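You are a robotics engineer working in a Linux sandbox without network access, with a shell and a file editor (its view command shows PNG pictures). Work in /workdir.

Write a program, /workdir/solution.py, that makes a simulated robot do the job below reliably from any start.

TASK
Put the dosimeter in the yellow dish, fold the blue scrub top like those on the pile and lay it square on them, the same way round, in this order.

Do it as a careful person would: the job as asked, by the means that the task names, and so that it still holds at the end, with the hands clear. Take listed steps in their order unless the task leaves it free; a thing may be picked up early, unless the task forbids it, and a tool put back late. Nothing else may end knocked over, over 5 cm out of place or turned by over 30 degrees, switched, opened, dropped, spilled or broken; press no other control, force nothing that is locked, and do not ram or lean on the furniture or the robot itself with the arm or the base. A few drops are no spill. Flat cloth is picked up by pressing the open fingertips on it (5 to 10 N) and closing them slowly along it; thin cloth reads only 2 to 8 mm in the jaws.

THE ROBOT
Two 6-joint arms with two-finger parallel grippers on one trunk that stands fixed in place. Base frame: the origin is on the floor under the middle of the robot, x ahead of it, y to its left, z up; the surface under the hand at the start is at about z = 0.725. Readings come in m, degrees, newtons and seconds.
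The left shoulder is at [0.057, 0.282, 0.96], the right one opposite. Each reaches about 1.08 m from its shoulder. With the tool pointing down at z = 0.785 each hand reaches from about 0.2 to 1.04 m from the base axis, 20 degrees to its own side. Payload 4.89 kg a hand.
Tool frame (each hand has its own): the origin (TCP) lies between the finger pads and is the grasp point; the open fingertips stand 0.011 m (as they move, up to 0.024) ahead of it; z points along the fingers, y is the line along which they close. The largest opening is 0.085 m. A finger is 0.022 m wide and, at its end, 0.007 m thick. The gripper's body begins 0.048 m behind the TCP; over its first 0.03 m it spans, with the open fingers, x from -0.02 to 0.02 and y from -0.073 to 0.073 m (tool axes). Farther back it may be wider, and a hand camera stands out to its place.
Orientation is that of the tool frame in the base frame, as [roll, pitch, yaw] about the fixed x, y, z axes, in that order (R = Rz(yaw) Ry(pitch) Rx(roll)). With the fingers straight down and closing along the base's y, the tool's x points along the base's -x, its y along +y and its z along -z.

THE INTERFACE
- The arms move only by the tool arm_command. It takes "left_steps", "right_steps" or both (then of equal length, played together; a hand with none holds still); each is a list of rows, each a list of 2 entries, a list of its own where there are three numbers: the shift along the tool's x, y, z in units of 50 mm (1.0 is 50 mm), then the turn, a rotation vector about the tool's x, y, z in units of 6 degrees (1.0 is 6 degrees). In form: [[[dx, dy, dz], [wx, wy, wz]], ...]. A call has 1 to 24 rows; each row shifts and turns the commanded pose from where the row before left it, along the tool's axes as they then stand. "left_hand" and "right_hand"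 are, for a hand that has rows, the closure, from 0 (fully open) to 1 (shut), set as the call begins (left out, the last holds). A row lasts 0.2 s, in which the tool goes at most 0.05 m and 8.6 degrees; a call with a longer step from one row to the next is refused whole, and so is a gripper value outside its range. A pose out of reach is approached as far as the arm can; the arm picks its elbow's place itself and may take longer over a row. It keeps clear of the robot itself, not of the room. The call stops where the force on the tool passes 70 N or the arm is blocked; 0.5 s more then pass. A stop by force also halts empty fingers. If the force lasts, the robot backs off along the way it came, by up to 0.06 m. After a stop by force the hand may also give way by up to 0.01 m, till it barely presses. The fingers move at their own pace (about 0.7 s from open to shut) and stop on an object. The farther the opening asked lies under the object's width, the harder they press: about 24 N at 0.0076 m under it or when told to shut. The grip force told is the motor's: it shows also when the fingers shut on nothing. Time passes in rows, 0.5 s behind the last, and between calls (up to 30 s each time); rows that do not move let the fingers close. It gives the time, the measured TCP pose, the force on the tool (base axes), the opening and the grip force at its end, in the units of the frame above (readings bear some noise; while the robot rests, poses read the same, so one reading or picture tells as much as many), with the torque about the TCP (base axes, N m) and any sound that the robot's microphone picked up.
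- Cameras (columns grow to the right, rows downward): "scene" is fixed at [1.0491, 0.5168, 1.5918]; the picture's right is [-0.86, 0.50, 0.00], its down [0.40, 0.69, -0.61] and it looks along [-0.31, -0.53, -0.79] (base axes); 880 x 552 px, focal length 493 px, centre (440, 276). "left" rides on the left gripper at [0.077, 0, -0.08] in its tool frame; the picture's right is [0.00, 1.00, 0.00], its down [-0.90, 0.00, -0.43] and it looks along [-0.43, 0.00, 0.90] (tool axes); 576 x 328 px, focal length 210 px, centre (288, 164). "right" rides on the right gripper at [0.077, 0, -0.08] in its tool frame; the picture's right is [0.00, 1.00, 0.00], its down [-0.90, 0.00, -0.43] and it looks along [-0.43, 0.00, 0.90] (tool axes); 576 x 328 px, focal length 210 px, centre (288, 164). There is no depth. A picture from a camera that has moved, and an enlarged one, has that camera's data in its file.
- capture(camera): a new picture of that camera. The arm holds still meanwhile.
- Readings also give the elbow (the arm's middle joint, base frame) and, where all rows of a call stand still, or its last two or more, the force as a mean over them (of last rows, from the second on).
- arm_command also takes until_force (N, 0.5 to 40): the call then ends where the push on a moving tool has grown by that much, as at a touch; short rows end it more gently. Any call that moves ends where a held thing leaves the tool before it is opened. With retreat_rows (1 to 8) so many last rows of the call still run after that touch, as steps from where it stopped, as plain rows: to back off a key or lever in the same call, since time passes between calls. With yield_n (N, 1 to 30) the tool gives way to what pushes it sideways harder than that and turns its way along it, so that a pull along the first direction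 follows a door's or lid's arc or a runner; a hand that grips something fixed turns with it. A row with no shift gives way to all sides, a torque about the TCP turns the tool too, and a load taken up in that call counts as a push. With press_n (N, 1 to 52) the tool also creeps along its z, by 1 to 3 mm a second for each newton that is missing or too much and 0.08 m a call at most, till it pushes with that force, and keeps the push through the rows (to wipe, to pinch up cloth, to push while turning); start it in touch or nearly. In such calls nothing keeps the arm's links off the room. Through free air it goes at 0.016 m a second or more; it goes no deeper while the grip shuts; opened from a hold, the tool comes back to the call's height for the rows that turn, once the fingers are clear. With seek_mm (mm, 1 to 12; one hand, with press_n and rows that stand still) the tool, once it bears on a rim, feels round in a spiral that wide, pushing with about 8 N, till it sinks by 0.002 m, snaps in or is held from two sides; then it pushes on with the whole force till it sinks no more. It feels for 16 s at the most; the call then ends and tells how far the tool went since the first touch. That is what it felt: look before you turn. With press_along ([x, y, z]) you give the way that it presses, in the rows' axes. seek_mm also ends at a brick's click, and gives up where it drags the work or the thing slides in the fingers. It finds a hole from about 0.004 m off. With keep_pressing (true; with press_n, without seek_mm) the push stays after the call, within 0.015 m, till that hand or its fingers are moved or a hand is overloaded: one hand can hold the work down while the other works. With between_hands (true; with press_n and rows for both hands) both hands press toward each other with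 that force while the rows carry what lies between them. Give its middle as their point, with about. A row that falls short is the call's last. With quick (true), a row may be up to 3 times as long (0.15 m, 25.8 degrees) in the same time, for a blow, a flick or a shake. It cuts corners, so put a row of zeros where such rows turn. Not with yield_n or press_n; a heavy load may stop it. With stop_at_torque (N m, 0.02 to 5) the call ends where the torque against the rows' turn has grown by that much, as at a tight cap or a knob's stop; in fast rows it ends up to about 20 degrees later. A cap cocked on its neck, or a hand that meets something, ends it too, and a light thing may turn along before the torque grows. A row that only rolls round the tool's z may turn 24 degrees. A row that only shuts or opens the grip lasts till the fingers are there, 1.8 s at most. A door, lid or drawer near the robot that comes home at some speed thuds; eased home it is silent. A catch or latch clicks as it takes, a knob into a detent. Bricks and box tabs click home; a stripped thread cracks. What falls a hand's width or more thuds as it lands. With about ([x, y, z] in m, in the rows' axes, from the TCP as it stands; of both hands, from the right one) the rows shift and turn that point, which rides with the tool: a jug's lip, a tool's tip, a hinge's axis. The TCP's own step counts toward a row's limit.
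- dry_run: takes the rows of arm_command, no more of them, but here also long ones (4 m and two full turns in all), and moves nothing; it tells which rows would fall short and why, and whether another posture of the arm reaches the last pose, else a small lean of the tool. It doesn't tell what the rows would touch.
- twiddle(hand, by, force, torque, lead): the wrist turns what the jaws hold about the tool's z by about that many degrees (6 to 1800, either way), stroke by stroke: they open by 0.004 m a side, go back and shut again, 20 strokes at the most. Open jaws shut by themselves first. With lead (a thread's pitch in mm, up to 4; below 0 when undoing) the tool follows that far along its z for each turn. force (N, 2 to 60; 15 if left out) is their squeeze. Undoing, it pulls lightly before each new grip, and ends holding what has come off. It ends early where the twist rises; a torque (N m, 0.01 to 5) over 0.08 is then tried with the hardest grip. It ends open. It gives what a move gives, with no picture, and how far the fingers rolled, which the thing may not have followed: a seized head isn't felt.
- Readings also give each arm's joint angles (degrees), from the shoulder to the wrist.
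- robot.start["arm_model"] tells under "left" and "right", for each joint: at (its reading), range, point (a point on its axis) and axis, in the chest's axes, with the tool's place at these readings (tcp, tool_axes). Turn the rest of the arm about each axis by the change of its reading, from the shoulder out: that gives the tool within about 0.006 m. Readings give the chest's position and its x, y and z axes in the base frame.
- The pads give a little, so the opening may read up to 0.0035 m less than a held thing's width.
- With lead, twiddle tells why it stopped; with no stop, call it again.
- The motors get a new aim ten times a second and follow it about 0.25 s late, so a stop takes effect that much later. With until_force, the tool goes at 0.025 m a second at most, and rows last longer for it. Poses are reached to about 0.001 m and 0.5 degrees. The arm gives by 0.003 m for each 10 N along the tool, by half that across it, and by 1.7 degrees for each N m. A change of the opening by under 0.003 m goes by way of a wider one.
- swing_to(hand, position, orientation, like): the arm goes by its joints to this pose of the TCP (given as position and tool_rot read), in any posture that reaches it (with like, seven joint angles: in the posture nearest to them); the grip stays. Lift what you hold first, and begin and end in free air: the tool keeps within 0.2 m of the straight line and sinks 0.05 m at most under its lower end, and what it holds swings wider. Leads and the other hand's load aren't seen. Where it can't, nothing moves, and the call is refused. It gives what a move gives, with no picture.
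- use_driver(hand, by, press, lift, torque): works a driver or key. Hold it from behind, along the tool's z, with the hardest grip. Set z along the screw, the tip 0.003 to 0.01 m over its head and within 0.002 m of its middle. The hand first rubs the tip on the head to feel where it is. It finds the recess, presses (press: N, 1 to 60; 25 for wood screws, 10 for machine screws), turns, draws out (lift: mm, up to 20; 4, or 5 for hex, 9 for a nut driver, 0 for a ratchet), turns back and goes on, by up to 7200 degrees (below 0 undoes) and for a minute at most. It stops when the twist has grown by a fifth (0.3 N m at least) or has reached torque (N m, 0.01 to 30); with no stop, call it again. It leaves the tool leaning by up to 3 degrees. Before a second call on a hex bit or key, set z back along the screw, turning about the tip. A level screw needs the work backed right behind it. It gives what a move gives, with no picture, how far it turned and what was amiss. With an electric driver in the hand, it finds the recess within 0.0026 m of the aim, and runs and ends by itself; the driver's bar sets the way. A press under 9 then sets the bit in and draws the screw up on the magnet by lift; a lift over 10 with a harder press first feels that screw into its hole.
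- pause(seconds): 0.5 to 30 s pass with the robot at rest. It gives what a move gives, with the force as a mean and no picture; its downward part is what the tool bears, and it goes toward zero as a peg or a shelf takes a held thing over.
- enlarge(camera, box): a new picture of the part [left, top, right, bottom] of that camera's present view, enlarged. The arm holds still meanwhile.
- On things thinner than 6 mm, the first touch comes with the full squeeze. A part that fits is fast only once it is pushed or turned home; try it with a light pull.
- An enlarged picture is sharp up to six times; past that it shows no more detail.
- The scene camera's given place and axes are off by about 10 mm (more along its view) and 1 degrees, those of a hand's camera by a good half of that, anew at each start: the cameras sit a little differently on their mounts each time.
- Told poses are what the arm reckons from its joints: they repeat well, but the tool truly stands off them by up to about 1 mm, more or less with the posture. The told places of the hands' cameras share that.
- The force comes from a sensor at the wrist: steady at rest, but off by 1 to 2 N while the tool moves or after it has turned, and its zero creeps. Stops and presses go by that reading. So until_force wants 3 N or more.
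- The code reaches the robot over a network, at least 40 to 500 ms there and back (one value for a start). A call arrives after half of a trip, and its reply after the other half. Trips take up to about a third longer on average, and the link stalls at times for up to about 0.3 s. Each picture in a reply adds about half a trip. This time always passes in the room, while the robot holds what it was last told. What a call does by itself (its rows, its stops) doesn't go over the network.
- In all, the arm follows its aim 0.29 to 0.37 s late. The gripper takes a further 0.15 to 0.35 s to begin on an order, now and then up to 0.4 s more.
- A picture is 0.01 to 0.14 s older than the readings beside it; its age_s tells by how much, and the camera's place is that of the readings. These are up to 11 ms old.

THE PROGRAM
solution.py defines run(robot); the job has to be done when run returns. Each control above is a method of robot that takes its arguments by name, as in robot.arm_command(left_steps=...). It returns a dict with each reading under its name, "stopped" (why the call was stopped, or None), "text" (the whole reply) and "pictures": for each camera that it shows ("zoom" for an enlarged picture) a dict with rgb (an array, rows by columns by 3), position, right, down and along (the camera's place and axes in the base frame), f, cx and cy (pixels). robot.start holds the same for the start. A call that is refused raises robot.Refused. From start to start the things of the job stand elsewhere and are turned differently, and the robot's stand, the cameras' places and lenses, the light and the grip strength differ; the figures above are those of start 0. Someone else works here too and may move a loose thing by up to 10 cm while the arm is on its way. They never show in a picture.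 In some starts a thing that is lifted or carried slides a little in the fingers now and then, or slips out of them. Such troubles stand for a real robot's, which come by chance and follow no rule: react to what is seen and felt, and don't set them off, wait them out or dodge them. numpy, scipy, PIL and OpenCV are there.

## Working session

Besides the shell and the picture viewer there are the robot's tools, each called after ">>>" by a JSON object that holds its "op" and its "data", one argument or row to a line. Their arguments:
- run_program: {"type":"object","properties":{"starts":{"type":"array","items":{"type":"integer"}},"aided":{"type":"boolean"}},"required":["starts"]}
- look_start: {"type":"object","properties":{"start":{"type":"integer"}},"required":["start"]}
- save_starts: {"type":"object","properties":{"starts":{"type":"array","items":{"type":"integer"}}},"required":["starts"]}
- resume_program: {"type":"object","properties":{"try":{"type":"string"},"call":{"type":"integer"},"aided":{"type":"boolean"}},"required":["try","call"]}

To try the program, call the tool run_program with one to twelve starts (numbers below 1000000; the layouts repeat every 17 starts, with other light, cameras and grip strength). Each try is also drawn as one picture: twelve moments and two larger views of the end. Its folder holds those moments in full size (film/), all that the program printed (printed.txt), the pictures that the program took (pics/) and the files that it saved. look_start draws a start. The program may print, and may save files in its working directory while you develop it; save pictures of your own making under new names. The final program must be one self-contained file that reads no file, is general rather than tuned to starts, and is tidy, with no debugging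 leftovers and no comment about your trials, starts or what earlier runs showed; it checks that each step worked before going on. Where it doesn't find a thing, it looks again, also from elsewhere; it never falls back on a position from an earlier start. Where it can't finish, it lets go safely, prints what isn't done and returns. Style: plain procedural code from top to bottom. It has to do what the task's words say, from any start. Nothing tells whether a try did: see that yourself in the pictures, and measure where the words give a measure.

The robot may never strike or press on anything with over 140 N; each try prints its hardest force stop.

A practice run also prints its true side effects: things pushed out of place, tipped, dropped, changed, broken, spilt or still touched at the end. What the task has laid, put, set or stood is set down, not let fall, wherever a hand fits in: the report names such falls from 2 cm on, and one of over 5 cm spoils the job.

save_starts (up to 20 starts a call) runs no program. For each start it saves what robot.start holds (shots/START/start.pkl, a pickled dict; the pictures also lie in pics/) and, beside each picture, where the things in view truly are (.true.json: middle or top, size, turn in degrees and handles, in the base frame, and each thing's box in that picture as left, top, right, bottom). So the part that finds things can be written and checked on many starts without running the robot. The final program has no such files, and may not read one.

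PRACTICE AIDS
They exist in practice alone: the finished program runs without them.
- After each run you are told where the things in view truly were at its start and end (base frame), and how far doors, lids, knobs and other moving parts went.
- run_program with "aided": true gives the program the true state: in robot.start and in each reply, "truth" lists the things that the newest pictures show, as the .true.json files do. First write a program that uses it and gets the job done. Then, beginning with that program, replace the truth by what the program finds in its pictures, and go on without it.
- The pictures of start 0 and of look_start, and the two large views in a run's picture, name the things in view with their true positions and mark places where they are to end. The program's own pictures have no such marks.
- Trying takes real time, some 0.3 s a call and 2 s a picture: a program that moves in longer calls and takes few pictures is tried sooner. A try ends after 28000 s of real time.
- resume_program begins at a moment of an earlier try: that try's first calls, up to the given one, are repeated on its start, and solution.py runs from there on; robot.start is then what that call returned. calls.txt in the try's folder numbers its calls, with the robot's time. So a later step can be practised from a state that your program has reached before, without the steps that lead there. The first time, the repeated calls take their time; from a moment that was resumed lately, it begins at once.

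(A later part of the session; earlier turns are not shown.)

>>> {"op": "run_program", "data": {
  "starts": [0,1,2,3,5,7,9,11,12,13,14,16],
  "aided": true
}}

```text
start 0: the program ran to its end; ended at 28 s after 24 calls; force stops 0; side effects: none; picture: runs/003_start0/film.png
truly, at the start (base frame, m): dosimeter middle [0.78, 0.084, 0.733], turned -70.0 degrees; dosimeter dish top [0.823, -0.502, 0.729], turned -117.0 degrees; blue scrub top middle [0.915, 0.372, 0.764], its own corners (two of the hem, then the upper outer ends) [[0.805, 0.446, 0.727], [0.875, 0.402, 0.727], [0.886, 0.309, 0.726], [0.868, 0.509, 0.726]], the middle of its top edge [1.03, 0.333, 0.727], 14% lying open; folded blue scrub top middle [0.847, -0.222, 0.754], turned -86.0 degrees; folded blue scrub top middle [0.851, -0.215, 0.734], turned -88.0 degrees; yellow dish middle [0.823, -0.502, 0.736], turned -117.0 degrees
truly, at the end (base frame, m): dosimeter middle [0.78, 0.084, 0.733], turned -70.0 degrees; dosimeter dish top [0.823, -0.502, 0.729], turned -117.0 degrees; blue scrub top middle [0.915, 0.372, 0.764], its own corners (two of the hem, then the upper outer ends) [[0.805, 0.446, 0.727], [0.875, 0.402, 0.727], [0.886, 0.309, 0.726], [0.868, 0.509, 0.726]], the middle of its top edge [1.03, 0.333, 0.727], 14% lying open; folded blue scrub top middle [0.847, -0.222, 0.754], turned -86.0 degrees; folded blue scrub top middle [0.851, -0.215, 0.734], turned -88.0 degrees
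True} 
[  16.1    29] pic14 right ([[0.805, 0.446, 0.727], [0.875, 0.402, 0.727], [0.886, 0.309, 0.726], [0.868, 0.509, 0.726]], [1.03, 0.333, 0.727], 0.14, 0.837)
[  16.1    29] {'centre': array([0.77910901, 0.08669092]), 'size': array([0.0282505 , 0.04799873]), 'along': 18.54537010192871} [0.78, 0.084, 0.733]
[  18.6    31] call15 6 rows sim 2.5 real 3 r [0.578, -0.017, 0.98, 0.0, 0.0, 115.0] F[1.9, 1.6, 0.3] g0.0851 {'quick': True} 
[  18.6    33] pic16 right ([[0.805, 0.446, 0.727], [0.875, 0.402, 0.727], [0.886, 0.309, 0.726], [0.868, 0.509, 0.726]], [1.03, 0.333, 0.727], 0.14, 0.837)
[  18.6    33] {'centre': array([0.77000427, 0.0810677 ]), 'size': array([0.02769001, 0.04708756]), 'along': 20.793983459472656} [0.78, 0.084, 0.733]
[  20.6    35] call17 3 rows sim 2.0 real 2 r [0.762, 0.12, 0.898, -0.0, 0.0, 115.0] F[1.7, 1.5, 0.1] g0.0851 {'quick': True} 
[  20.6    36] pic18 right ([[0.805, 0.446, 0.727], [0.875, 0.402, 0.727], [0.886, 0.309, 0.726], [0.868, 0.509, 0.726]], [1.03, 0.333, 0.727], 0.14, 0.837)
[  20.6    36] {'centre': array([0.77541907, 0.08675993]), 'size': array([0.0271342 , 0.04668598]), 'along': 20.14491081237793} [0.78, 0.084, 0.733]
[  23.0    39] call19 6 rows sim 2.4 real 3 r [0.777, 0.081, 0.888, 0.0, 0.0, 35.0] F[0.6, 0.7, 0.3] g0.0851 {'quick': True} 
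[  23.0    40] pic20 right ([[0.805, 0.446, 0.727], [0.875, 0.402, 0.727], [0.886, 0.309, 0.726], [0.868, 0.509, 0.726]], [1.03, 0.333, 0.727], 0.14, 0.837)
[  23.0    40] {'centre': array([0.77876031, 0.08765218]), 'size': array([0.02750967, 0.04691643]), 'along': 19.85256576538086} [0.78, 0.084, 0.733]
[  25.5    43] call21 6 rows sim 2.5 real 3 r [0.809, 0.055, 0.899, -0.0, -0.0, -45.0] F[-1.4, -0.5, 0.1] g0.0851 {'quick': True} 
[  25.5    44] pic22 right ([[0.805, 0.446, 0.727], [0.875, 0.402, 0.727], [0.886, 0.309, 0.726], [0.868, 0.509, 0.726]], [1.03, 0.333, 0.727], 0.14, 0.837)
[  25.5    44] {'centre': array([0.78302094, 0.08449396]), 'size': array([0.02732804, 0.04636858]), 'along': 20.020347595214844} [0.78, 0.084, 0.733]
[  27.6    46] call23 3 rows sim 2.1 real 2 r [0.617, -0.074, 0.981, 0.0, 0.0, -45.0] F[-0.8, -0.1, 0.2] g0.0851 {'quick': True} 
[  27.6    47] pic24 right ([[0.805, 0.446, 0.727], [0.875, 0.402, 0.727], [0.886, 0.309, 0.726], [0.868, 0.509, 0.726]], [1.03, 0.333, 0.727], 0.14, 0.837)
[  27.6    47] {'centre': array([0.77834338, 0.08003457]), 'size': array([0.02753272, 0.04809327]), 'along': 21.11296272277832} [0.78, 0.084, 0.733]
wall 22:28:40

start 1: the program ran to its end; ended at 33 s after 24 calls; force stops 0; side effects: none; picture: runs/003_start1/film.png
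truly, at the start (base frame, m): dosimeter middle [0.769, 0.104, 0.733], turned 138.0 degrees; dosimeter dish top [0.819, -0.467, 0.729], turned -87.0 degrees; blue scrub top middle [0.869, 0.298, 0.764], its own corners (two of the hem, then the upper outer ends) [[0.744, 0.341, 0.727], [0.823, 0.317, 0.727], [0.856, 0.23, 0.726], [0.788, 0.419, 0.726]], the middle of its top edge [0.99, 0.289, 0.727], 14% lying open; folded blue scrub top middle [0.854, -0.203, 0.754], turned -88.0 degrees; folded blue scrub top middle [0.86, -0.198, 0.734], turned -91.0 degrees
truly, at the end (base frame, m): dosimeter middle [0.769, 0.104, 0.733], turned 138.0 degrees; dosimeter dish top [0.819, -0.467, 0.729], turned -87.0 degrees; blue scrub top middle [0.869, 0.298, 0.764], its own corners (two of the hem, then the upper outer ends) [[0.744, 0.341, 0.727], [0.823, 0.317, 0.727], [0.856, 0.23, 0.726], [0.788, 0.419, 0.726]], the middle of its top edge [0.99, 0.289, 0.727], 14% lying open; folded blue scrub top middle [0.854, -0.203, 0.754], turned -88.0 degrees; folded blue scrub top middle [0.86, -0.198, 0.734], turned -91.0 degrees
 
[  18.9    30] pic14 right ([[0.744, 0.341, 0.727], [0.823, 0.317, 0.727], [0.856, 0.23, 0.726], [0.788, 0.419, 0.726]], [0.99, 0.289, 0.727], 0.14, 0.837)
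[  18.9    30] {'centre': array([0.77550586, 0.10682153]), 'size': array([0.02929639, 0.04966066]), 'along': 47.91065979003906} [0.769, 0.104, 0.733]
[  21.8    33] call15 6 rows sim 2.9 real 3 r [0.568, -0.001, 0.982, 0.0, 0.0, 117.0] F[3.5, 2.0, -0.4] g0.0851 {'quick': True} 
[  21.8    34] pic16 right ([[0.744, 0.341, 0.727], [0.823, 0.317, 0.727], [0.856, 0.23, 0.726], [0.788, 0.419, 0.726]], [0.99, 0.289, 0.727], 0.14, 0.837)
[  21.8    34] {'centre': array([0.77704907, 0.11032445]), 'size': array([0.02935258, 0.05083381]), 'along': 48.982601165771484} [0.769, 0.104, 0.733]
[  24.2    37] call17 3 rows sim 2.4 real 2 r [0.751, 0.139, 0.898, -0.0, -0.0, 116.0] F[3.9, 1.6, 0.0] g0.0851 {'quick': True} 
[  24.2    38] pic18 right ([[0.744, 0.341, 0.727], [0.823, 0.317, 0.727], [0.856, 0.23, 0.726], [0.788, 0.419, 0.726]], [0.99, 0.289, 0.727], 0.14, 0.837)
[  24.2    38] {'centre': array([0.76966931, 0.10542086]), 'size': array([0.0295456 , 0.05073645]), 'along': 48.22280502319336} [0.769, 0.104, 0.733]
[  26.9    40] call19 5 rows sim 2.7 real 2 r [0.766, 0.101, 0.886, -0.0, 0.0, 36.0] F[1.1, 0.3, -1.0] g0.0851 {'quick': True} 
[  26.9    42] pic20 right ([[0.744, 0.341, 0.727], [0.823, 0.317, 0.727], [0.856, 0.23, 0.726], [0.788, 0.419, 0.726]], [0.99, 0.289, 0.727], 0.14, 0.837)
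[  26.9    42] {'centre': array([0.77358911, 0.10569299]), 'size': array([0.02996268, 0.05115538]), 'along': 48.03846740722656} [0.769, 0.104, 0.733]
[  29.8    45] call21 6 rows sim 2.9 real 3 r [0.798, 0.076, 0.899, 0.0, 0.0, -43.0] F[-1.5, -0.5, -0.3] g0.0851 {'quick': True} 
[  29.8    46] pic22 right ([[0.744, 0.341, 0.727], [0.823, 0.317, 0.727], [0.856, 0.23, 0.726], [0.788, 0.419, 0.726]], [0.99, 0.289, 0.727], 0.14, 0.837)
[  29.8    46] {'centre': array([0.77086749, 0.10192509]), 'size': array([0.02932751, 0.05049571]), 'along': 48.534515380859375} [0.769, 0.104, 0.733]
[  32.2    48] call23 3 rows sim 2.4 real 2 r [0.609, -0.057, 0.981, 1.0, -0.0, -44.0] F[-2.2, -0.7, 0.2] g0.0851 {'quick': True} 
[  32.2    49] pic24 right ([[0.744, 0.341, 0.727], [0.823, 0.317, 0.727], [0.856, 0.23, 0.726], [0.788, 0.419, 0.726]], [0.99, 0.289, 0.727], 0.14, 0.837)
[  32.2    49] {'centre': array([0.77808862, 0.10723599]), 'size': array([0.02836074, 0.05061573]), 'along': 46.3996696472168} [0.769, 0.104, 0.733]
wall 22:29:25

start 2: the program ran to its end; ended at 38 s after 24 calls; force stops 0; side effects: none; picture: runs/003_start2/film.png
truly, at the start (base frame, m): dosimeter middle [0.772, 0.157, 0.733], turned -120.0 degrees; dosimeter dish top [0.765, -0.341, 0.729], turned -106.0 degrees; blue scrub top middle [0.78, 0.382, 0.764], its own corners (two of the hem, then the upper outer ends) [[0.681, 0.47, 0.727], [0.745, 0.417, 0.727], [0.742, 0.324, 0.726], [0.752, 0.524, 0.726]], the middle of its top edge [0.888, 0.327, 0.727], 14% lying open; folded blue scrub top middle [0.815, -0.097, 0.754], turned -87.0 degrees; folded blue scrub top middle [0.819, -0.09, 0.734], turned -89.0 degrees
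truly, at the end (base frame, m): dosimeter middle [0.772, 0.157, 0.733], turned -120.0 degrees; dosimeter dish top [0.765, -0.341, 0.729], turned -106.0 degrees; blue scrub top middle [0.78, 0.382, 0.764], its own corners (two of the hem, then the upper outer ends) [[0.681, 0.47, 0.727], [0.745, 0.417, 0.727], [0.742, 0.324, 0.726], [0.752, 0.524, 0.726]], the middle of its top edge [0.888, 0.327, 0.727], 14% lying open; folded blue scrub top middle [0.815, -0.097, 0.754], turned -87.0 degrees; folded blue scrub top middle [0.819, -0.09, 0.734], turned -89.0 degrees; yellow dish middle [0.765, -0.341, 0.736], turned -106.0 degrees
 [0.772, 0.157, 0.733]
[  21.6    34] call13 7 rows sim 3.2 real 4 r [0.694, 0.096, 1.078, 3.0, 2.0, 39.0] F[0.2, 1.7, -2.7] g0.0852 l [0.42, 0.42, 1.086, 0.0, 0.0, -0.0] F[0.3, 0.4, 0.1] g0.0852 {'quick': True} 
[  21.6    35] pic14 right ([[0.681, 0.47, 0.727], [0.745, 0.417, 0.727], [0.742, 0.324, 0.726], [0.752, 0.524, 0.726]], [0.888, 0.327, 0.727], 0.14, 0.837)
[  21.6    35] None [0.772, 0.157, 0.733]
[  24.5    38] call15 6 rows sim 2.9 real 3 r [0.577, 0.043, 0.98, 0.0, -0.0, 119.0] F[-0.4, 4.2, -5.5] g0.0852 {'quick': True} 
[  24.5    40] pic16 right ([[0.681, 0.47, 0.727], [0.745, 0.417, 0.727], [0.742, 0.324, 0.726], [0.752, 0.524, 0.726]], [0.888, 0.327, 0.727], 0.14, 0.837)
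[  24.5    40] None [0.772, 0.157, 0.733]
[  27.7    43] call17 3 rows sim 3.2 real 3 r [0.735, 0.179, 0.899, 6.0, 5.0, 119.0] F[-1.1, 4.2, -5.9] g0.0852 {'quick': True} 
[  27.7    44] pic18 right ([[0.681, 0.47, 0.727], [0.745, 0.417, 0.727], [0.742, 0.324, 0.726], [0.752, 0.524, 0.726]], [0.888, 0.327, 0.727], 0.14, 0.837)
[  27.7    44] {'centre': array([0.77174548, 0.15916722]), 'size': array([0.02861614, 0.04915477]), 'along': 149.5940399169922} [0.772, 0.157, 0.733]
[  30.5    47] call19 6 rows sim 2.8 real 3 r [0.761, 0.148, 0.887, 3.0, 3.0, 39.0] F[-0.3, 1.6, -2.4] g0.0852 {'quick': True} 
[  30.5    49] pic20 right ([[0.681, 0.47, 0.727], [0.745, 0.417, 0.727], [0.742, 0.324, 0.726], [0.752, 0.524, 0.726]], [0.888, 0.327, 0.727], 0.14, 0.837)
[  30.5    49] {'centre': array([0.77504303, 0.15931233]), 'size': array([0.02849118, 0.04929192]), 'along': 148.74562454223633} [0.772, 0.157, 0.733]
[  34.2    53] call21 6 rows sim 3.7 real 4 r [0.785, 0.116, 0.898, 6.0, 5.0, -41.0] F[0.6, -1.3, 1.8] g0.0852 {'quick': True} 
[  34.2    54] pic22 right ([[0.681, 0.47, 0.727], [0.745, 0.417, 0.727], [0.742, 0.324, 0.726], [0.752, 0.524, 0.726]], [0.888, 0.327, 0.727], 0.14, 0.837)
[  34.2    54] {'centre': array([0.77480975, 0.15640541]), 'size': array([0.02839906, 0.04882758]), 'along': 149.17659378051758} [0.772, 0.157, 0.733]
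[  37.3    57] call23 3 rows sim 3.1 real 3 r [0.621, -0.011, 0.981, -0.0, 0.0, -41.0] F[0.5, -1.5, 1.8] g0.0852 {'quick': True} 
[  37.3    59] pic24 right ([[0.681, 0.47, 0.727], [0.745, 0.417, 0.727], [0.742, 0.324, 0.726], [0.752, 0.524, 0.726]], [0.888, 0.327, 0.727], 0.14, 0.837)
[  37.3    59] {'centre': array([0.77829016, 0.15770831]), 'size': array([0.02812321, 0.04958697]), 'along': 149.52309036254883} [0.772, 0.157, 0.733]
wall 22:28:49

start 3: the program ran to its end; ended at 29 s after 24 calls; force stops 0; side effects: none; picture: runs/003_start3/film.png
truly, at the start (base frame, m): dosimeter middle [0.783, -0.059, 0.733], turned 4.0 degrees; dosimeter dish top [0.789, -0.549, 0.729], turned -114.0 degrees; blue scrub top middle [0.799, 0.213, 0.764], its own corners (two of the hem, then the upper outer ends) [[0.705, 0.307, 0.727], [0.765, 0.251, 0.727], [0.757, 0.158, 0.726], [0.78, 0.357, 0.726]], the middle of its top edge [0.903, 0.152, 0.727], 14% lying open; folded blue scrub top middle [0.82, -0.289, 0.754], turned -92.0 degrees; folded blue scrub top middle [0.825, -0.288, 0.734], turned -94.0 degrees
truly, at the end (base frame, m): dosimeter middle [0.783, -0.059, 0.733], turned 4.0 degrees; dosimeter dish top [0.789, -0.549, 0.729], turned -114.0 degrees; blue scrub top middle [0.799, 0.213, 0.764], its own corners (two of the hem, then the upper outer ends) [[0.705, 0.307, 0.727], [0.765, 0.251, 0.727], [0.757, 0.158, 0.726], [0.78, 0.357, 0.726]], the middle of its top edge [0.903, 0.152, 0.727], 14% lying open; folded blue scrub top middle [0.82, -0.289, 0.754], turned -92.0 degrees; folded blue scrub top middle [0.825, -0.288, 0.734], turned -94.0 degrees
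852 l [0.42, 0.42, 1.084, 0.0, -0.0, -0.0] F[0.3, -0.4, 0.1] g0.0852 {'quick': True} 
[  17.8    31] pic14 right ([[0.705, 0.307, 0.727], [0.765, 0.251, 0.727], [0.757, 0.158, 0.726], [0.78, 0.357, 0.726]], [0.903, 0.152, 0.727], 0.14, 0.837)
[  17.8    31] None [0.783, -0.059, 0.733]
[  20.2    34] call15 6 rows sim 2.4 real 3 r [0.567, -0.128, 0.98, 0.0, -0.0, 107.0] F[-2.2, 2.1, 2.8] g0.0852 {'quick': True} 
[  20.2    35] pic16 right ([[0.705, 0.307, 0.727], [0.765, 0.251, 0.727], [0.757, 0.158, 0.726], [0.78, 0.357, 0.726]], [0.903, 0.152, 0.727], 0.14, 0.837)
[  20.2    35] {'centre': array([ 0.78810999, -0.07040423]), 'size': array([0.02827891, 0.04911255]), 'along': 94.97014093399048} [0.783, -0.059, 0.733]
[  21.8    37] call17 3 rows sim 1.6 real 2 r [0.771, -0.021, 0.899, -0.0, -0.0, 107.0] F[-2.1, 1.6, 2.8] g0.0852 {'quick': True} 
[  21.8    38] pic18 right ([[0.705, 0.307, 0.727], [0.765, 0.251, 0.727], [0.757, 0.158, 0.726], [0.78, 0.357, 0.726]], [0.903, 0.152, 0.727], 0.14, 0.837)
[  21.8    38] {'centre': array([ 0.78638324, -0.06967428]), 'size': array([0.02857659, 0.0487972 ]), 'along': 94.43749952316284} [0.783, -0.059, 0.733]
[  25.0    42] call19 6 rows sim 3.2 real 4 r [0.779, -0.061, 0.887, 0.0, 0.0, 26.0] F[-0.6, 1.0, 1.1] g0.0852 {'quick': True} 
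[  25.0    43] pic20 right ([[0.705, 0.307, 0.727], [0.765, 0.251, 0.727], [0.757, 0.158, 0.726], [0.78, 0.357, 0.726]], [0.903, 0.152, 0.727], 0.14, 0.837)
[  25.0    43] {'centre': array([ 0.77459503, -0.06270405]), 'size': array([0.02824326, 0.04897614]), 'along': 94.78424596786499} [0.783, -0.059, 0.733]
[  27.2    46] call21 6 rows sim 2.2 real 3 r [0.807, -0.091, 0.899, -0.0, -0.0, -53.0] F[0.6, -1.2, -1.3] g0.0852 {'quick': True} 
[  27.2    47] pic22 right ([[0.705, 0.307, 0.727], [0.765, 0.251, 0.727], [0.757, 0.158, 0.726], [0.78, 0.357, 0.726]], [0.903, 0.152, 0.727], 0.14, 0.837)
[  27.2    47] {'centre': array([ 0.777867  , -0.04967542]), 'size': array([0.0282892 , 0.04872742]), 'along': 94.38163232803345} [0.783, -0.059, 0.733]
[  28.9    49] call23 3 rows sim 1.7 real 2 r [0.598, -0.191, 0.981, 0.0, 0.0, -53.0] F[1.9, -1.1, -0.9] g0.0852 {'quick': True} 
[  28.9    50] pic24 right ([[0.705, 0.307, 0.727], [0.765, 0.251, 0.727], [0.757, 0.158, 0.726], [0.78, 0.357, 0.726]], [0.903, 0.152, 0.727], 0.14, 0.837)
[  28.9    50] {'centre': array([ 0.78097723, -0.04583836]), 'size': array([0.02800669, 0.04966513]), 'along': 93.18598699569702} [0.783, -0.059, 0.733]
wall 22:28:44

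start 5: the program ran to its end; ended at 26 s after 24 calls; force stops 0; side effects: none; picture: runs/003_start5/film.png
truly, at the start (base frame, m): dosimeter middle [0.744, 0.053, 0.733], turned 151.0 degrees; dosimeter dish top [0.778, -0.438, 0.729], turned -76.0 degrees; blue scrub top middle [0.879, 0.447, 0.764], its own corners (two of the hem, then the upper outer ends) [[0.747, 0.452, 0.727], [0.829, 0.452, 0.727], [0.887, 0.378, 0.726], [0.767, 0.54, 0.726]], the middle of its top edge [0.998, 0.474, 0.727], 14% lying open; yellow dish middle [0.778, -0.438, 0.736], turned -76.0 degrees; folded blue scrub top middle [0.927, -0.194, 0.754], turned -92.0 degrees; folded blue scrub top middle [0.932, -0.193, 0.734], turned -95.0 degrees
truly, at the end (base frame, m): dosimeter middle [0.744, 0.053, 0.733], turned 151.0 degrees; dosimeter dish top [0.778, -0.438, 0.729], turned -76.0 degrees; blue scrub top middle [0.879, 0.447, 0.764], its own corners (two of the hem, then the upper outer ends) [[0.747, 0.452, 0.727], [0.829, 0.452, 0.727], [0.887, 0.378, 0.726], [0.767, 0.54, 0.726]], the middle of its top edge [0.998, 0.474, 0.727], 14% lying open; folded blue scrub top middle [0.927, -0.194, 0.754], turned -92.0 degrees; folded blue scrub top middle [0.932, -0.193, 0.734], turned -95.0 degrees
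  16.4    26] pic14 right ([[0.747, 0.452, 0.727], [0.829, 0.452, 0.727], [0.887, 0.378, 0.726], [0.767, 0.54, 0.726]], [0.998, 0.474, 0.727], 0.14, 0.837)
[  16.4    26] {'centre': array([0.75802917, 0.05890538]), 'size': array([0.02975781, 0.04980489]), 'along': 58.983585357666016} [0.744, 0.053, 0.733]
[  18.3    28] call15 5 rows sim 1.9 real 2 r [0.539, -0.046, 0.98, 0.0, 0.0, 115.0] F[-3.2, 0.1, 2.3] g0.0853 {'quick': True} 
[  18.3    29] pic16 right ([[0.747, 0.452, 0.727], [0.829, 0.452, 0.727], [0.887, 0.378, 0.726], [0.767, 0.54, 0.726]], [0.998, 0.474, 0.727], 0.14, 0.837)
[  18.3    29] {'centre': array([0.74582452, 0.06560043]), 'size': array([0.02906867, 0.05032566]), 'along': 60.53703308105469} [0.744, 0.053, 0.733]
[  19.7    31] call17 3 rows sim 1.4 real 2 r [0.728, 0.088, 0.898, -0.0, -0.0, 115.0] F[-3.5, 0.9, 2.9] g0.0853 {'quick': True} 
[  19.7    32] pic18 right ([[0.747, 0.452, 0.727], [0.829, 0.452, 0.727], [0.887, 0.378, 0.726], [0.767, 0.54, 0.726]], [0.998, 0.474, 0.727], 0.14, 0.837)
[  19.7    32] {'centre': array([0.74141638, 0.0635447 ]), 'size': array([0.02878762, 0.04941309]), 'along': 60.209556579589844} [0.744, 0.053, 0.733]
[  21.7    34] call19 6 rows sim 2.0 real 2 r [0.741, 0.05, 0.887, 0.0, 0.0, 34.0] F[-1.3, 0.0, 1.0] g0.0853 {'quick': True} 
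[  21.7    35] pic20 right ([[0.747, 0.452, 0.727], [0.829, 0.452, 0.727], [0.887, 0.378, 0.726], [0.767, 0.54, 0.726]], [0.998, 0.474, 0.727], 0.14, 0.837)
[  21.7    35] {'centre': array([0.75757959, 0.05857715]), 'size': array([0.02883307, 0.05010177]), 'along': 60.23815155029297} [0.744, 0.053, 0.733]
[  23.5    37] call21 5 rows sim 1.8 real 2 r [0.772, 0.026, 0.898, -0.0, -0.0, -45.0] F[1.1, -0.7, -0.7] g0.0853 {'quick': True} 
[  23.5    38] pic22 right ([[0.747, 0.452, 0.727], [0.829, 0.452, 0.727], [0.887, 0.378, 0.726], [0.767, 0.54, 0.726]], [0.998, 0.474, 0.727], 0.14, 0.837)
[  23.5    38] {'centre': array([0.7531366 , 0.04265951]), 'size': array([0.02894119, 0.04921619]), 'along': 59.81818389892578} [0.744, 0.053, 0.733]
[  25.8    40] call23 3 rows sim 2.3 real 2 r [0.58, -0.104, 0.98, 0.0, 0.0, -45.0] F[1.6, -0.2, -1.0] g0.0853 {'quick': True} 
[  25.8    41] pic24 right ([[0.747, 0.452, 0.727], [0.829, 0.452, 0.727], [0.887, 0.378, 0.726], [0.767, 0.54, 0.726]], [0.998, 0.474, 0.727], 0.14, 0.837)
[  25.8    41] {'centre': array([0.75718958, 0.04351067]), 'size': array([0.02878139, 0.0495288 ]), 'along': 59.89090347290039} [0.744, 0.053, 0.733]
wall 22:29:17

start 7: the program ran to its end; ended at 33 s after 24 calls; force stops 0; side effects: none; picture: runs/003_start7/film.png
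truly, at the start (base frame, m): dosimeter middle [0.713, -0.181, 0.733], turned -144.0 degrees; dosimeter dish top [0.761, -0.738, 0.729], turned -102.0 degrees; blue scrub top middle [0.86, 0.034, 0.764], its own corners (two of the hem, then the upper outer ends) [[0.731, 0.061, 0.727], [0.812, 0.047, 0.727], [0.856, -0.036, 0.726], [0.765, 0.144, 0.726]], the middle of its top edge [0.981, 0.04, 0.727], 14% lying open; folded blue scrub top middle [0.822, -0.468, 0.754], turned -95.0 degrees; folded blue scrub top middle [0.827, -0.471, 0.734], turned -98.0 degrees; yellow dish middle [0.761, -0.738, 0.736], turned -102.0 degrees
truly, at the end (base frame, m): dosimeter middle [0.713, -0.181, 0.733], turned -144.0 degrees; dosimeter dish top [0.761, -0.738, 0.729], turned -102.0 degrees; blue scrub top middle [0.86, 0.034, 0.764], its own corners (two of the hem, then the upper outer ends) [[0.731, 0.061, 0.727], [0.812, 0.047, 0.727], [0.856, -0.036, 0.726], [0.765, 0.144, 0.726]], the middle of its top edge [0.981, 0.04, 0.727], 14% lying open; folded blue scrub top middle [0.822, -0.468, 0.754], turned -95.0 degrees; folded blue scrub top middle [0.827, -0.471, 0.734], turned -98.0 degrees
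l [0.419, 0.42, 1.085, 0.0, 0.0, 0.0] F[0.3, 0.0, 0.0] g0.0850 {'quick': True} 
[  18.3    28] pic14 right ([[0.731, 0.061, 0.727], [0.812, 0.047, 0.727], [0.856, -0.036, 0.726], [0.765, 0.144, 0.726]], [0.981, 0.04, 0.727], 0.14, 0.837)
[  18.3    28] {'centre': array([ 0.7157608 , -0.17716718]), 'size': array([0.02894703, 0.04879151]), 'along': 126.51551055908203} [0.713, -0.181, 0.733]
[  20.8    31] call15 5 rows sim 2.5 real 2 r [0.49, -0.226, 0.981, -0.0, 0.0, 100.0] F[0.7, 3.8, -0.9] g0.0850 {'quick': True} 
[  20.8    32] pic16 right ([[0.731, 0.061, 0.727], [0.812, 0.047, 0.727], [0.856, -0.036, 0.726], [0.765, 0.144, 0.726]], [0.981, 0.04, 0.727], 0.14, 0.837)
[  20.8    32] None [0.713, -0.181, 0.733]
[  23.7    35] call17 3 rows sim 2.9 real 3 r [0.705, -0.141, 0.9, 0.0, -0.0, 100.0] F[0.7, 4.0, -1.1] g0.0850 {'quick': True} 
[  23.7    36] pic18 right ([[0.731, 0.061, 0.727], [0.812, 0.047, 0.727], [0.856, -0.036, 0.726], [0.765, 0.144, 0.726]], [0.981, 0.04, 0.727], 0.14, 0.837)
[  23.7    36] {'centre': array([ 0.71007642, -0.17467889]), 'size': array([0.02748245, 0.04715796]), 'along': 125.07268142700195} [0.713, -0.181, 0.733]
[  27.3    40] call19 6 rows sim 3.6 real 4 r [0.71, -0.183, 0.886, -0.0, 0.0, 20.0] F[0.0, 1.3, 0.1] g0.0850 {'quick': True} 
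[  27.3    41] pic20 right ([[0.731, 0.061, 0.727], [0.812, 0.047, 0.727], [0.856, -0.036, 0.726], [0.765, 0.144, 0.726]], [0.981, 0.04, 0.727], 0.14, 0.837)
[  27.3    41] {'centre': array([ 0.71682501, -0.17779865]), 'size': array([0.02725891, 0.04709786]), 'along': 125.56755065917969} [0.713, -0.181, 0.733]
[  30.0    43] call21 6 rows sim 2.7 real 2 r [0.733, -0.215, 0.898, -0.0, 0.0, -60.0] F[-0.6, -2.2, 0.3] g0.0850 {'quick': True} 
[  30.0    45] pic22 right ([[0.731, 0.061, 0.727], [0.812, 0.047, 0.727], [0.856, -0.036, 0.726], [0.765, 0.144, 0.726]], [0.981, 0.04, 0.727], 0.14, 0.837)
[  30.0    45] {'centre': array([ 0.71676581, -0.18497659]), 'size': array([0.02769437, 0.04711807]), 'along': 125.42293167114258} [0.713, -0.181, 0.733]
[  32.3    47] call23 3 rows sim 2.3 real 2 r [0.515, -0.292, 0.981, 0.0, 0.0, -60.0] F[-0.2, -1.9, 0.7] g0.0850 {'quick': True} 
[  32.3    48] pic24 right ([[0.731, 0.061, 0.727], [0.812, 0.047, 0.727], [0.856, -0.036, 0.726], [0.765, 0.144, 0.726]], [0.981, 0.04, 0.727], 0.14, 0.837)
[  32.3    48] {'centre': array([ 0.71530676, -0.18743182]), 'size': array([0.02742424, 0.04848651]), 'along': 125.28661727905273} [0.713, -0.181, 0.733]
wall 22:29:23

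start 9: the program ran to its end; ended at 28 s after 24 calls; force stops 0; side effects: none; picture: runs/003_start9/film.png
truly, at the start (base frame, m): dosimeter middle [0.644, -0.092, 0.733], turned 65.0 degrees; dosimeter dish top [0.66, -0.578, 0.729], turned -56.0 degrees; blue scrub top middle [0.893, 0.21, 0.764], its own corners (two of the hem, then the upper outer ends) [[0.771, 0.26, 0.727], [0.848, 0.232, 0.727], [0.877, 0.143, 0.726], [0.82, 0.335, 0.726]], the middle of its top edge [1.014, 0.194, 0.727], 14% lying open; yellow dish middle [0.66, -0.578, 0.736], turned -56.0 degrees; folded blue scrub top middle [0.912, -0.308, 0.754], turned -95.0 degrees; folded blue scrub top middle [0.917, -0.31, 0.734], turned -97.0 degrees
truly, at the end (base frame, m): dosimeter middle [0.644, -0.092, 0.733], turned 65.0 degrees; dosimeter dish top [0.66, -0.578, 0.729], turned -56.0 degrees; blue scrub top middle [0.893, 0.21, 0.764], its own corners (two of the hem, then the upper outer ends) [[0.771, 0.26, 0.727], [0.848, 0.232, 0.727], [0.877, 0.143, 0.726], [0.82, 0.335, 0.726]], the middle of its top edge [1.014, 0.194, 0.727], 14% lying open
92, 0.733]
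[  15.9    28] call13 8 rows sim 2.7 real 4 r [0.578, -0.129, 1.085, 0.0, 0.0, 30.0] F[-1.4, 0.2, 0.2] g0.0853 l [0.422, 0.42, 1.086, -0.0, 0.0, -0.0] F[-0.1, -0.4, -0.3] g0.0853 {'quick': True} 
[  15.9    29] pic14 right ([[0.771, 0.26, 0.727], [0.848, 0.232, 0.727], [0.877, 0.143, 0.726], [0.82, 0.335, 0.726]], [1.014, 0.194, 0.727], 0.14, 0.837)
[  15.9    29] None [0.644, -0.092, 0.733]
[  18.7    32] call15 5 rows sim 2.8 real 3 r [0.43, -0.171, 0.981, 0.0, -0.0, 109.0] F[-2.7, 0.4, 0.3] g0.0853 {'quick': True} 
[  18.7    33] pic16 right ([[0.771, 0.26, 0.727], [0.848, 0.232, 0.727], [0.877, 0.143, 0.726], [0.82, 0.335, 0.726]], [1.014, 0.194, 0.727], 0.14, 0.837)
[  18.7    33] None [0.644, -0.092, 0.733]
[  21.0    36] call17 3 rows sim 2.3 real 3 r [0.63, -0.055, 0.898, 0.0, -0.0, 109.0] F[-2.5, 0.4, 0.5] g0.0853 {'quick': True} 
[  21.0    37] pic18 right ([[0.771, 0.26, 0.727], [0.848, 0.232, 0.727], [0.877, 0.143, 0.726], [0.82, 0.335, 0.726]], [1.014, 0.194, 0.727], 0.14, 0.837)
[  21.0    37] {'centre': array([ 0.64961914, -0.09313741]), 'size': array([0.02728877, 0.04731466]), 'along': 154.62782287597656} [0.644, -0.092, 0.733]
[  23.9    40] call19 6 rows sim 2.9 real 3 r [0.64, -0.094, 0.887, -0.0, 0.0, 30.0] F[-0.8, 0.0, 0.2] g0.0853 {'quick': True} 
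[  23.9    42] pic20 right ([[0.771, 0.26, 0.727], [0.848, 0.232, 0.727], [0.877, 0.143, 0.726], [0.82, 0.335, 0.726]], [1.014, 0.194, 0.727], 0.14, 0.837)
[  23.9    42] {'centre': array([ 0.64452716, -0.09860495]), 'size': array([0.02731922, 0.0475723 ]), 'along': 154.85986328125} [0.644, -0.092, 0.733]
[  25.9    44] call21 6 rows sim 2.0 real 2 r [0.67, -0.122, 0.899, 0.0, -0.0, -51.0] F[1.5, 0.1, -0.4] g0.0853 {'quick': True} 
[  25.9    45] pic22 right ([[0.771, 0.26, 0.727], [0.848, 0.232, 0.727], [0.877, 0.143, 0.726], [0.82, 0.335, 0.726]], [1.014, 0.194, 0.727], 0.14, 0.837)
[  25.9    45] {'centre': array([ 0.63995758, -0.09458865]), 'size': array([0.02766646, 0.04735045]), 'along': 155.20013427734375} [0.644, -0.092, 0.733]
[  27.4    47] call23 3 rows sim 1.5 real 2 r [0.465, -0.234, 0.98, 1.0, 0.0, -51.0] F[1.3, -0.5, -0.4] g0.0853 {'quick': True} 
[  27.4    48] pic24 right ([[0.771, 0.26, 0.727], [0.848, 0.232, 0.727], [0.877, 0.143, 0.726], [0.82, 0.335, 0.726]], [1.014, 0.194, 0.727], 0.14, 0.837)
[  27.4    48] {'centre': array([ 0.63688525, -0.09736159]), 'size': array([0.02727475, 0.04830556]), 'along': 154.92343139648438} [0.644, -0.092, 0.733]
wall 22:28:41

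start 11: the program ran to its end; ended at 27 s after 24 calls; force stops 0; side effects: none; picture: runs/003_start11/film.png
truly, at the start (base frame, m): dosimeter middle [0.885, 0.078, 0.733], turned 139.0 degrees; dosimeter dish top [0.787, -0.469, 0.729], turned -99.0 degrees; blue scrub top middle [0.876, 0.345, 0.764], its own corners (two of the hem, then the upper outer ends) [[0.745, 0.362, 0.727], [0.827, 0.354, 0.727], [0.878, 0.276, 0.726], [0.773, 0.447, 0.726]], the middle of its top edge [0.997, 0.362, 0.727], 14% lying open
truly, at the end (base frame, m): dosimeter middle [0.885, 0.078, 0.733], turned 139.0 degrees; dosimeter dish top [0.787, -0.469, 0.729], turned -99.0 degrees; blue scrub top middle [0.876, 0.345, 0.764], its own corners (two of the hem, then the upper outer ends) [[0.745, 0.362, 0.727], [0.827, 0.354, 0.727], [0.878, 0.276, 0.726], [0.773, 0.447, 0.726]], the middle of its top edge [0.997, 0.362, 0.727], 14% lying open; folded blue scrub top middle [0.892, -0.2, 0.754], turned -85.0 degrees; folded blue scrub top middle [0.896, -0.191, 0.734], turned -87.0 degrees
 15.5    25] pic14 right ([[0.745, 0.362, 0.727], [0.827, 0.354, 0.727], [0.878, 0.276, 0.726], [0.773, 0.447, 0.726]], [0.997, 0.362, 0.727], 0.14, 0.837)
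[  15.5    25] {'centre': array([0.88053015, 0.08743471]), 'size': array([0.02804008, 0.04847081]), 'along': 49.09815216064453} [0.885, 0.078, 0.733]
[  18.6    27] call15 6 rows sim 3.1 real 3 r [0.676, -0.007, 0.98, 0.0, 0.0, 111.0] F[3.2, 0.8, 0.0] g0.0851 {'quick': True} 
[  18.6    29] pic16 right ([[0.745, 0.362, 0.727], [0.827, 0.354, 0.727], [0.878, 0.276, 0.726], [0.773, 0.447, 0.726]], [0.997, 0.362, 0.727], 0.14, 0.837)
[  18.6    29] {'centre': array([0.8725885 , 0.07331763]), 'size': array([0.02760666, 0.04758984]), 'along': 49.05003356933594} [0.885, 0.078, 0.733]
[  20.2    31] call17 3 rows sim 1.6 real 2 r [0.842, 0.098, 0.897, 10.0, 6.0, 111.0] F[2.8, 1.1, 0.9] g0.0851 {'quick': True} 
[  20.2    32] pic18 right ([[0.745, 0.362, 0.727], [0.827, 0.354, 0.727], [0.878, 0.276, 0.726], [0.773, 0.447, 0.726]], [0.997, 0.362, 0.727], 0.14, 0.837)
[  20.2    32] {'centre': array([0.87760394, 0.07679486]), 'size': array([0.02751151, 0.04709782]), 'along': 49.235897064208984} [0.885, 0.078, 0.733]
[  22.4    34] call19 6 rows sim 2.2 real 2 r [0.856, 0.06, 0.882, 11.0, 7.0, 31.0] F[0.6, 0.5, 1.2] g0.0851 {'quick': True} 
[  22.4    35] pic20 right ([[0.745, 0.362, 0.727], [0.827, 0.354, 0.727], [0.878, 0.276, 0.726], [0.773, 0.447, 0.726]], [0.997, 0.362, 0.727], 0.14, 0.837)
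[  22.4    35] {'centre': array([0.88148779, 0.08568446]), 'size': array([0.0273665, 0.0477766]), 'along': 49.76961135864258} [0.885, 0.078, 0.733]
[  24.6    38] call21 6 rows sim 2.2 real 3 r [0.883, 0.031, 0.896, 10.0, 6.0, -49.0] F[-1.4, -0.4, 0.4] g0.0851 {'quick': True} 
[  24.6    39] pic22 right ([[0.745, 0.362, 0.727], [0.827, 0.354, 0.727], [0.878, 0.276, 0.726], [0.773, 0.447, 0.726]], [0.997, 0.362, 0.727], 0.14, 0.837)
[  24.6    39] {'centre': array([0.89186395, 0.08333379]), 'size': array([0.02749932, 0.04775858]), 'along': 48.65576934814453} [0.885, 0.078, 0.733]
[  26.4    41] call23 3 rows sim 1.8 real 2 r [0.712, -0.068, 0.981, 0.0, 0.0, -49.0] F[-1.8, -0.3, 0.0] g0.0851 {'quick': True} 
[  26.4    42] pic24 right ([[0.745, 0.362, 0.727], [0.827, 0.354, 0.727], [0.878, 0.276, 0.726], [0.773, 0.447, 0.726]], [0.997, 0.362, 0.727], 0.14, 0.837)
[  26.4    42] {'centre': array([0.89158795, 0.08224615]), 'size': array([0.02841035, 0.04903311]), 'along': 48.87571716308594} [0.885, 0.078, 0.733]
wall 22:29:17

start 12: the program ran to its end; ended at 26 s after 24 calls; force stops 0; side effects: none; picture: runs/003_start12/film.png
truly, at the start (base frame, m): dosimeter middle [0.747, 0.132, 0.733], turned -19.0 degrees; dosimeter dish top [0.766, -0.356, 0.729], turned -57.0 degrees; blue scrub top middle [0.792, 0.503, 0.764], its own corners (two of the hem, then the upper outer ends) [[0.663, 0.535, 0.727], [0.744, 0.517, 0.727], [0.785, 0.434, 0.726], [0.701, 0.616, 0.726]], the middle of its top edge [0.913, 0.504, 0.727], 14% lying open; folded blue scrub top middle [0.833, -0.094, 0.754], turned -95.0 degrees; folded blue scrub top middle [0.838, -0.097, 0.734], turned -98.0 degrees
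truly, at the end (base frame, m): dosimeter middle [0.747, 0.132, 0.733], turned -19.0 degrees; dosimeter dish top [0.766, -0.356, 0.729], turned -57.0 degrees; blue scrub top middle [0.792, 0.503, 0.764], its own corners (two of the hem, then the upper outer ends) [[0.663, 0.535, 0.727], [0.744, 0.517, 0.727], [0.785, 0.434, 0.726], [0.701, 0.616, 0.726]], the middle of its top edge [0.913, 0.504, 0.727], 14% lying open; folded blue scrub top middle [0.833, -0.094, 0.754], turned -95.0 degrees; folded blue scrub top middle [0.838, -0.097, 0.734], turned -98.0 degrees; yellow dish middle [0.766, -0.356, 0.736], turned -57.0 degrees
, 0.132, 0.733]
[  15.8    24] call13 7 rows sim 3.1 real 3 r [0.688, 0.083, 1.085, -0.0, -0.0, 39.0] F[0.3, -0.1, -0.5] g0.0852 l [0.42, 0.419, 1.087, -0.0, 0.0, 0.0] F[0.0, -0.5, -0.6] g0.0852 {'quick': True} 
[  15.8    25] pic14 right ([[0.663, 0.535, 0.727], [0.744, 0.517, 0.727], [0.785, 0.434, 0.726], [0.701, 0.616, 0.726]], [0.913, 0.504, 0.727], 0.14, 0.837)
[  15.8    25] None [0.747, 0.132, 0.733]
[  18.8    28] call15 6 rows sim 3.0 real 3 r [0.551, 0.021, 0.98, -0.0, 0.0, 119.0] F[2.1, 0.2, -0.5] g0.0852 {'quick': True} 
[  18.8    29] pic16 right ([[0.663, 0.535, 0.727], [0.744, 0.517, 0.727], [0.785, 0.434, 0.726], [0.701, 0.616, 0.726]], [0.913, 0.504, 0.727], 0.14, 0.837)
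[  18.8    29] {'centre': array([0.7422796 , 0.13147484]), 'size': array([0.02720221, 0.04698183]), 'along': 69.81151580810547} [0.747, 0.132, 0.733]
[  20.4    31] call17 3 rows sim 1.6 real 2 r [0.727, 0.167, 0.9, 0.0, 0.0, 118.0] F[1.9, 0.1, -0.3] g0.0852 {'quick': True} 
[  20.4    32] pic18 right ([[0.663, 0.535, 0.727], [0.744, 0.517, 0.727], [0.785, 0.434, 0.726], [0.701, 0.616, 0.726]], [0.913, 0.504, 0.727], 0.14, 0.837)
[  20.4    32] {'centre': array([0.74770941, 0.13669173]), 'size': array([0.02671769, 0.04592877]), 'along': 71.66921997070312} [0.747, 0.132, 0.733]
[  22.3    34] call19 5 rows sim 1.9 real 2 r [0.744, 0.129, 0.887, 0.0, -0.0, 39.0] F[1.0, -0.2, -0.2] g0.0852 {'quick': True} 
[  22.3    35] pic20 right ([[0.663, 0.535, 0.727], [0.744, 0.517, 0.727], [0.785, 0.434, 0.726], [0.701, 0.616, 0.726]], [0.913, 0.504, 0.727], 0.14, 0.837)
[  22.3    35] {'centre': array([0.75210767, 0.1298667 ]), 'size': array([0.02684085, 0.04626556]), 'along': 70.80388641357422} [0.747, 0.132, 0.733]
[  24.4    37] call21 6 rows sim 2.1 real 2 r [0.777, 0.106, 0.899, 0.0, 0.0, -41.0] F[-1.2, -0.5, 0.0] g0.0852 {'quick': True} 
[  24.4    39] pic22 right ([[0.663, 0.535, 0.727], [0.744, 0.517, 0.727], [0.785, 0.434, 0.726], [0.701, 0.616, 0.726]], [0.913, 0.504, 0.727], 0.14, 0.837)
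[  24.4    39] {'centre': array([0.74833325, 0.12499035]), 'size': array([0.02676115, 0.04613668]), 'along': 70.7445068359375} [0.747, 0.132, 0.733]
[  26.0    40] call23 3 rows sim 1.6 real 2 r [0.595, -0.038, 0.981, 0.0, 0.0, -41.0] F[-0.5, -1.0, -0.2] g0.0852 {'quick': True} 
[  26.0    41] pic24 right ([[0.663, 0.535, 0.727], [0.744, 0.517, 0.727], [0.785, 0.434, 0.726], [0.701, 0.616, 0.726]], [0.913, 0.504, 0.727], 0.14, 0.837)
[  26.0    41] None [0.747, 0.132, 0.733]
wall 22:29:13

start 13: the program ran to its end; ended at 25 s after 24 calls; force stops 0; side effects: none; picture: runs/003_start13/film.png
truly, at the start (base frame, m): dosimeter middle [0.765, -0.252, 0.733], turned 4.0 degrees; dosimeter dish top [0.672, -0.759, 0.729], turned -99.0 degrees; blue scrub top middle [0.847, 0.021, 0.764], its own corners (two of the hem, then the upper outer ends) [[0.732, 0.086, 0.727], [0.805, 0.048, 0.727], [0.822, -0.044, 0.726], [0.79, 0.154, 0.726]], the middle of its top edge [0.964, -0.01, 0.727], 14% lying open; folded blue scrub top middle [0.828, -0.488, 0.754], turned -93.0 degrees; folded blue scrub top middle [0.833, -0.489, 0.734], turned -96.0 degrees
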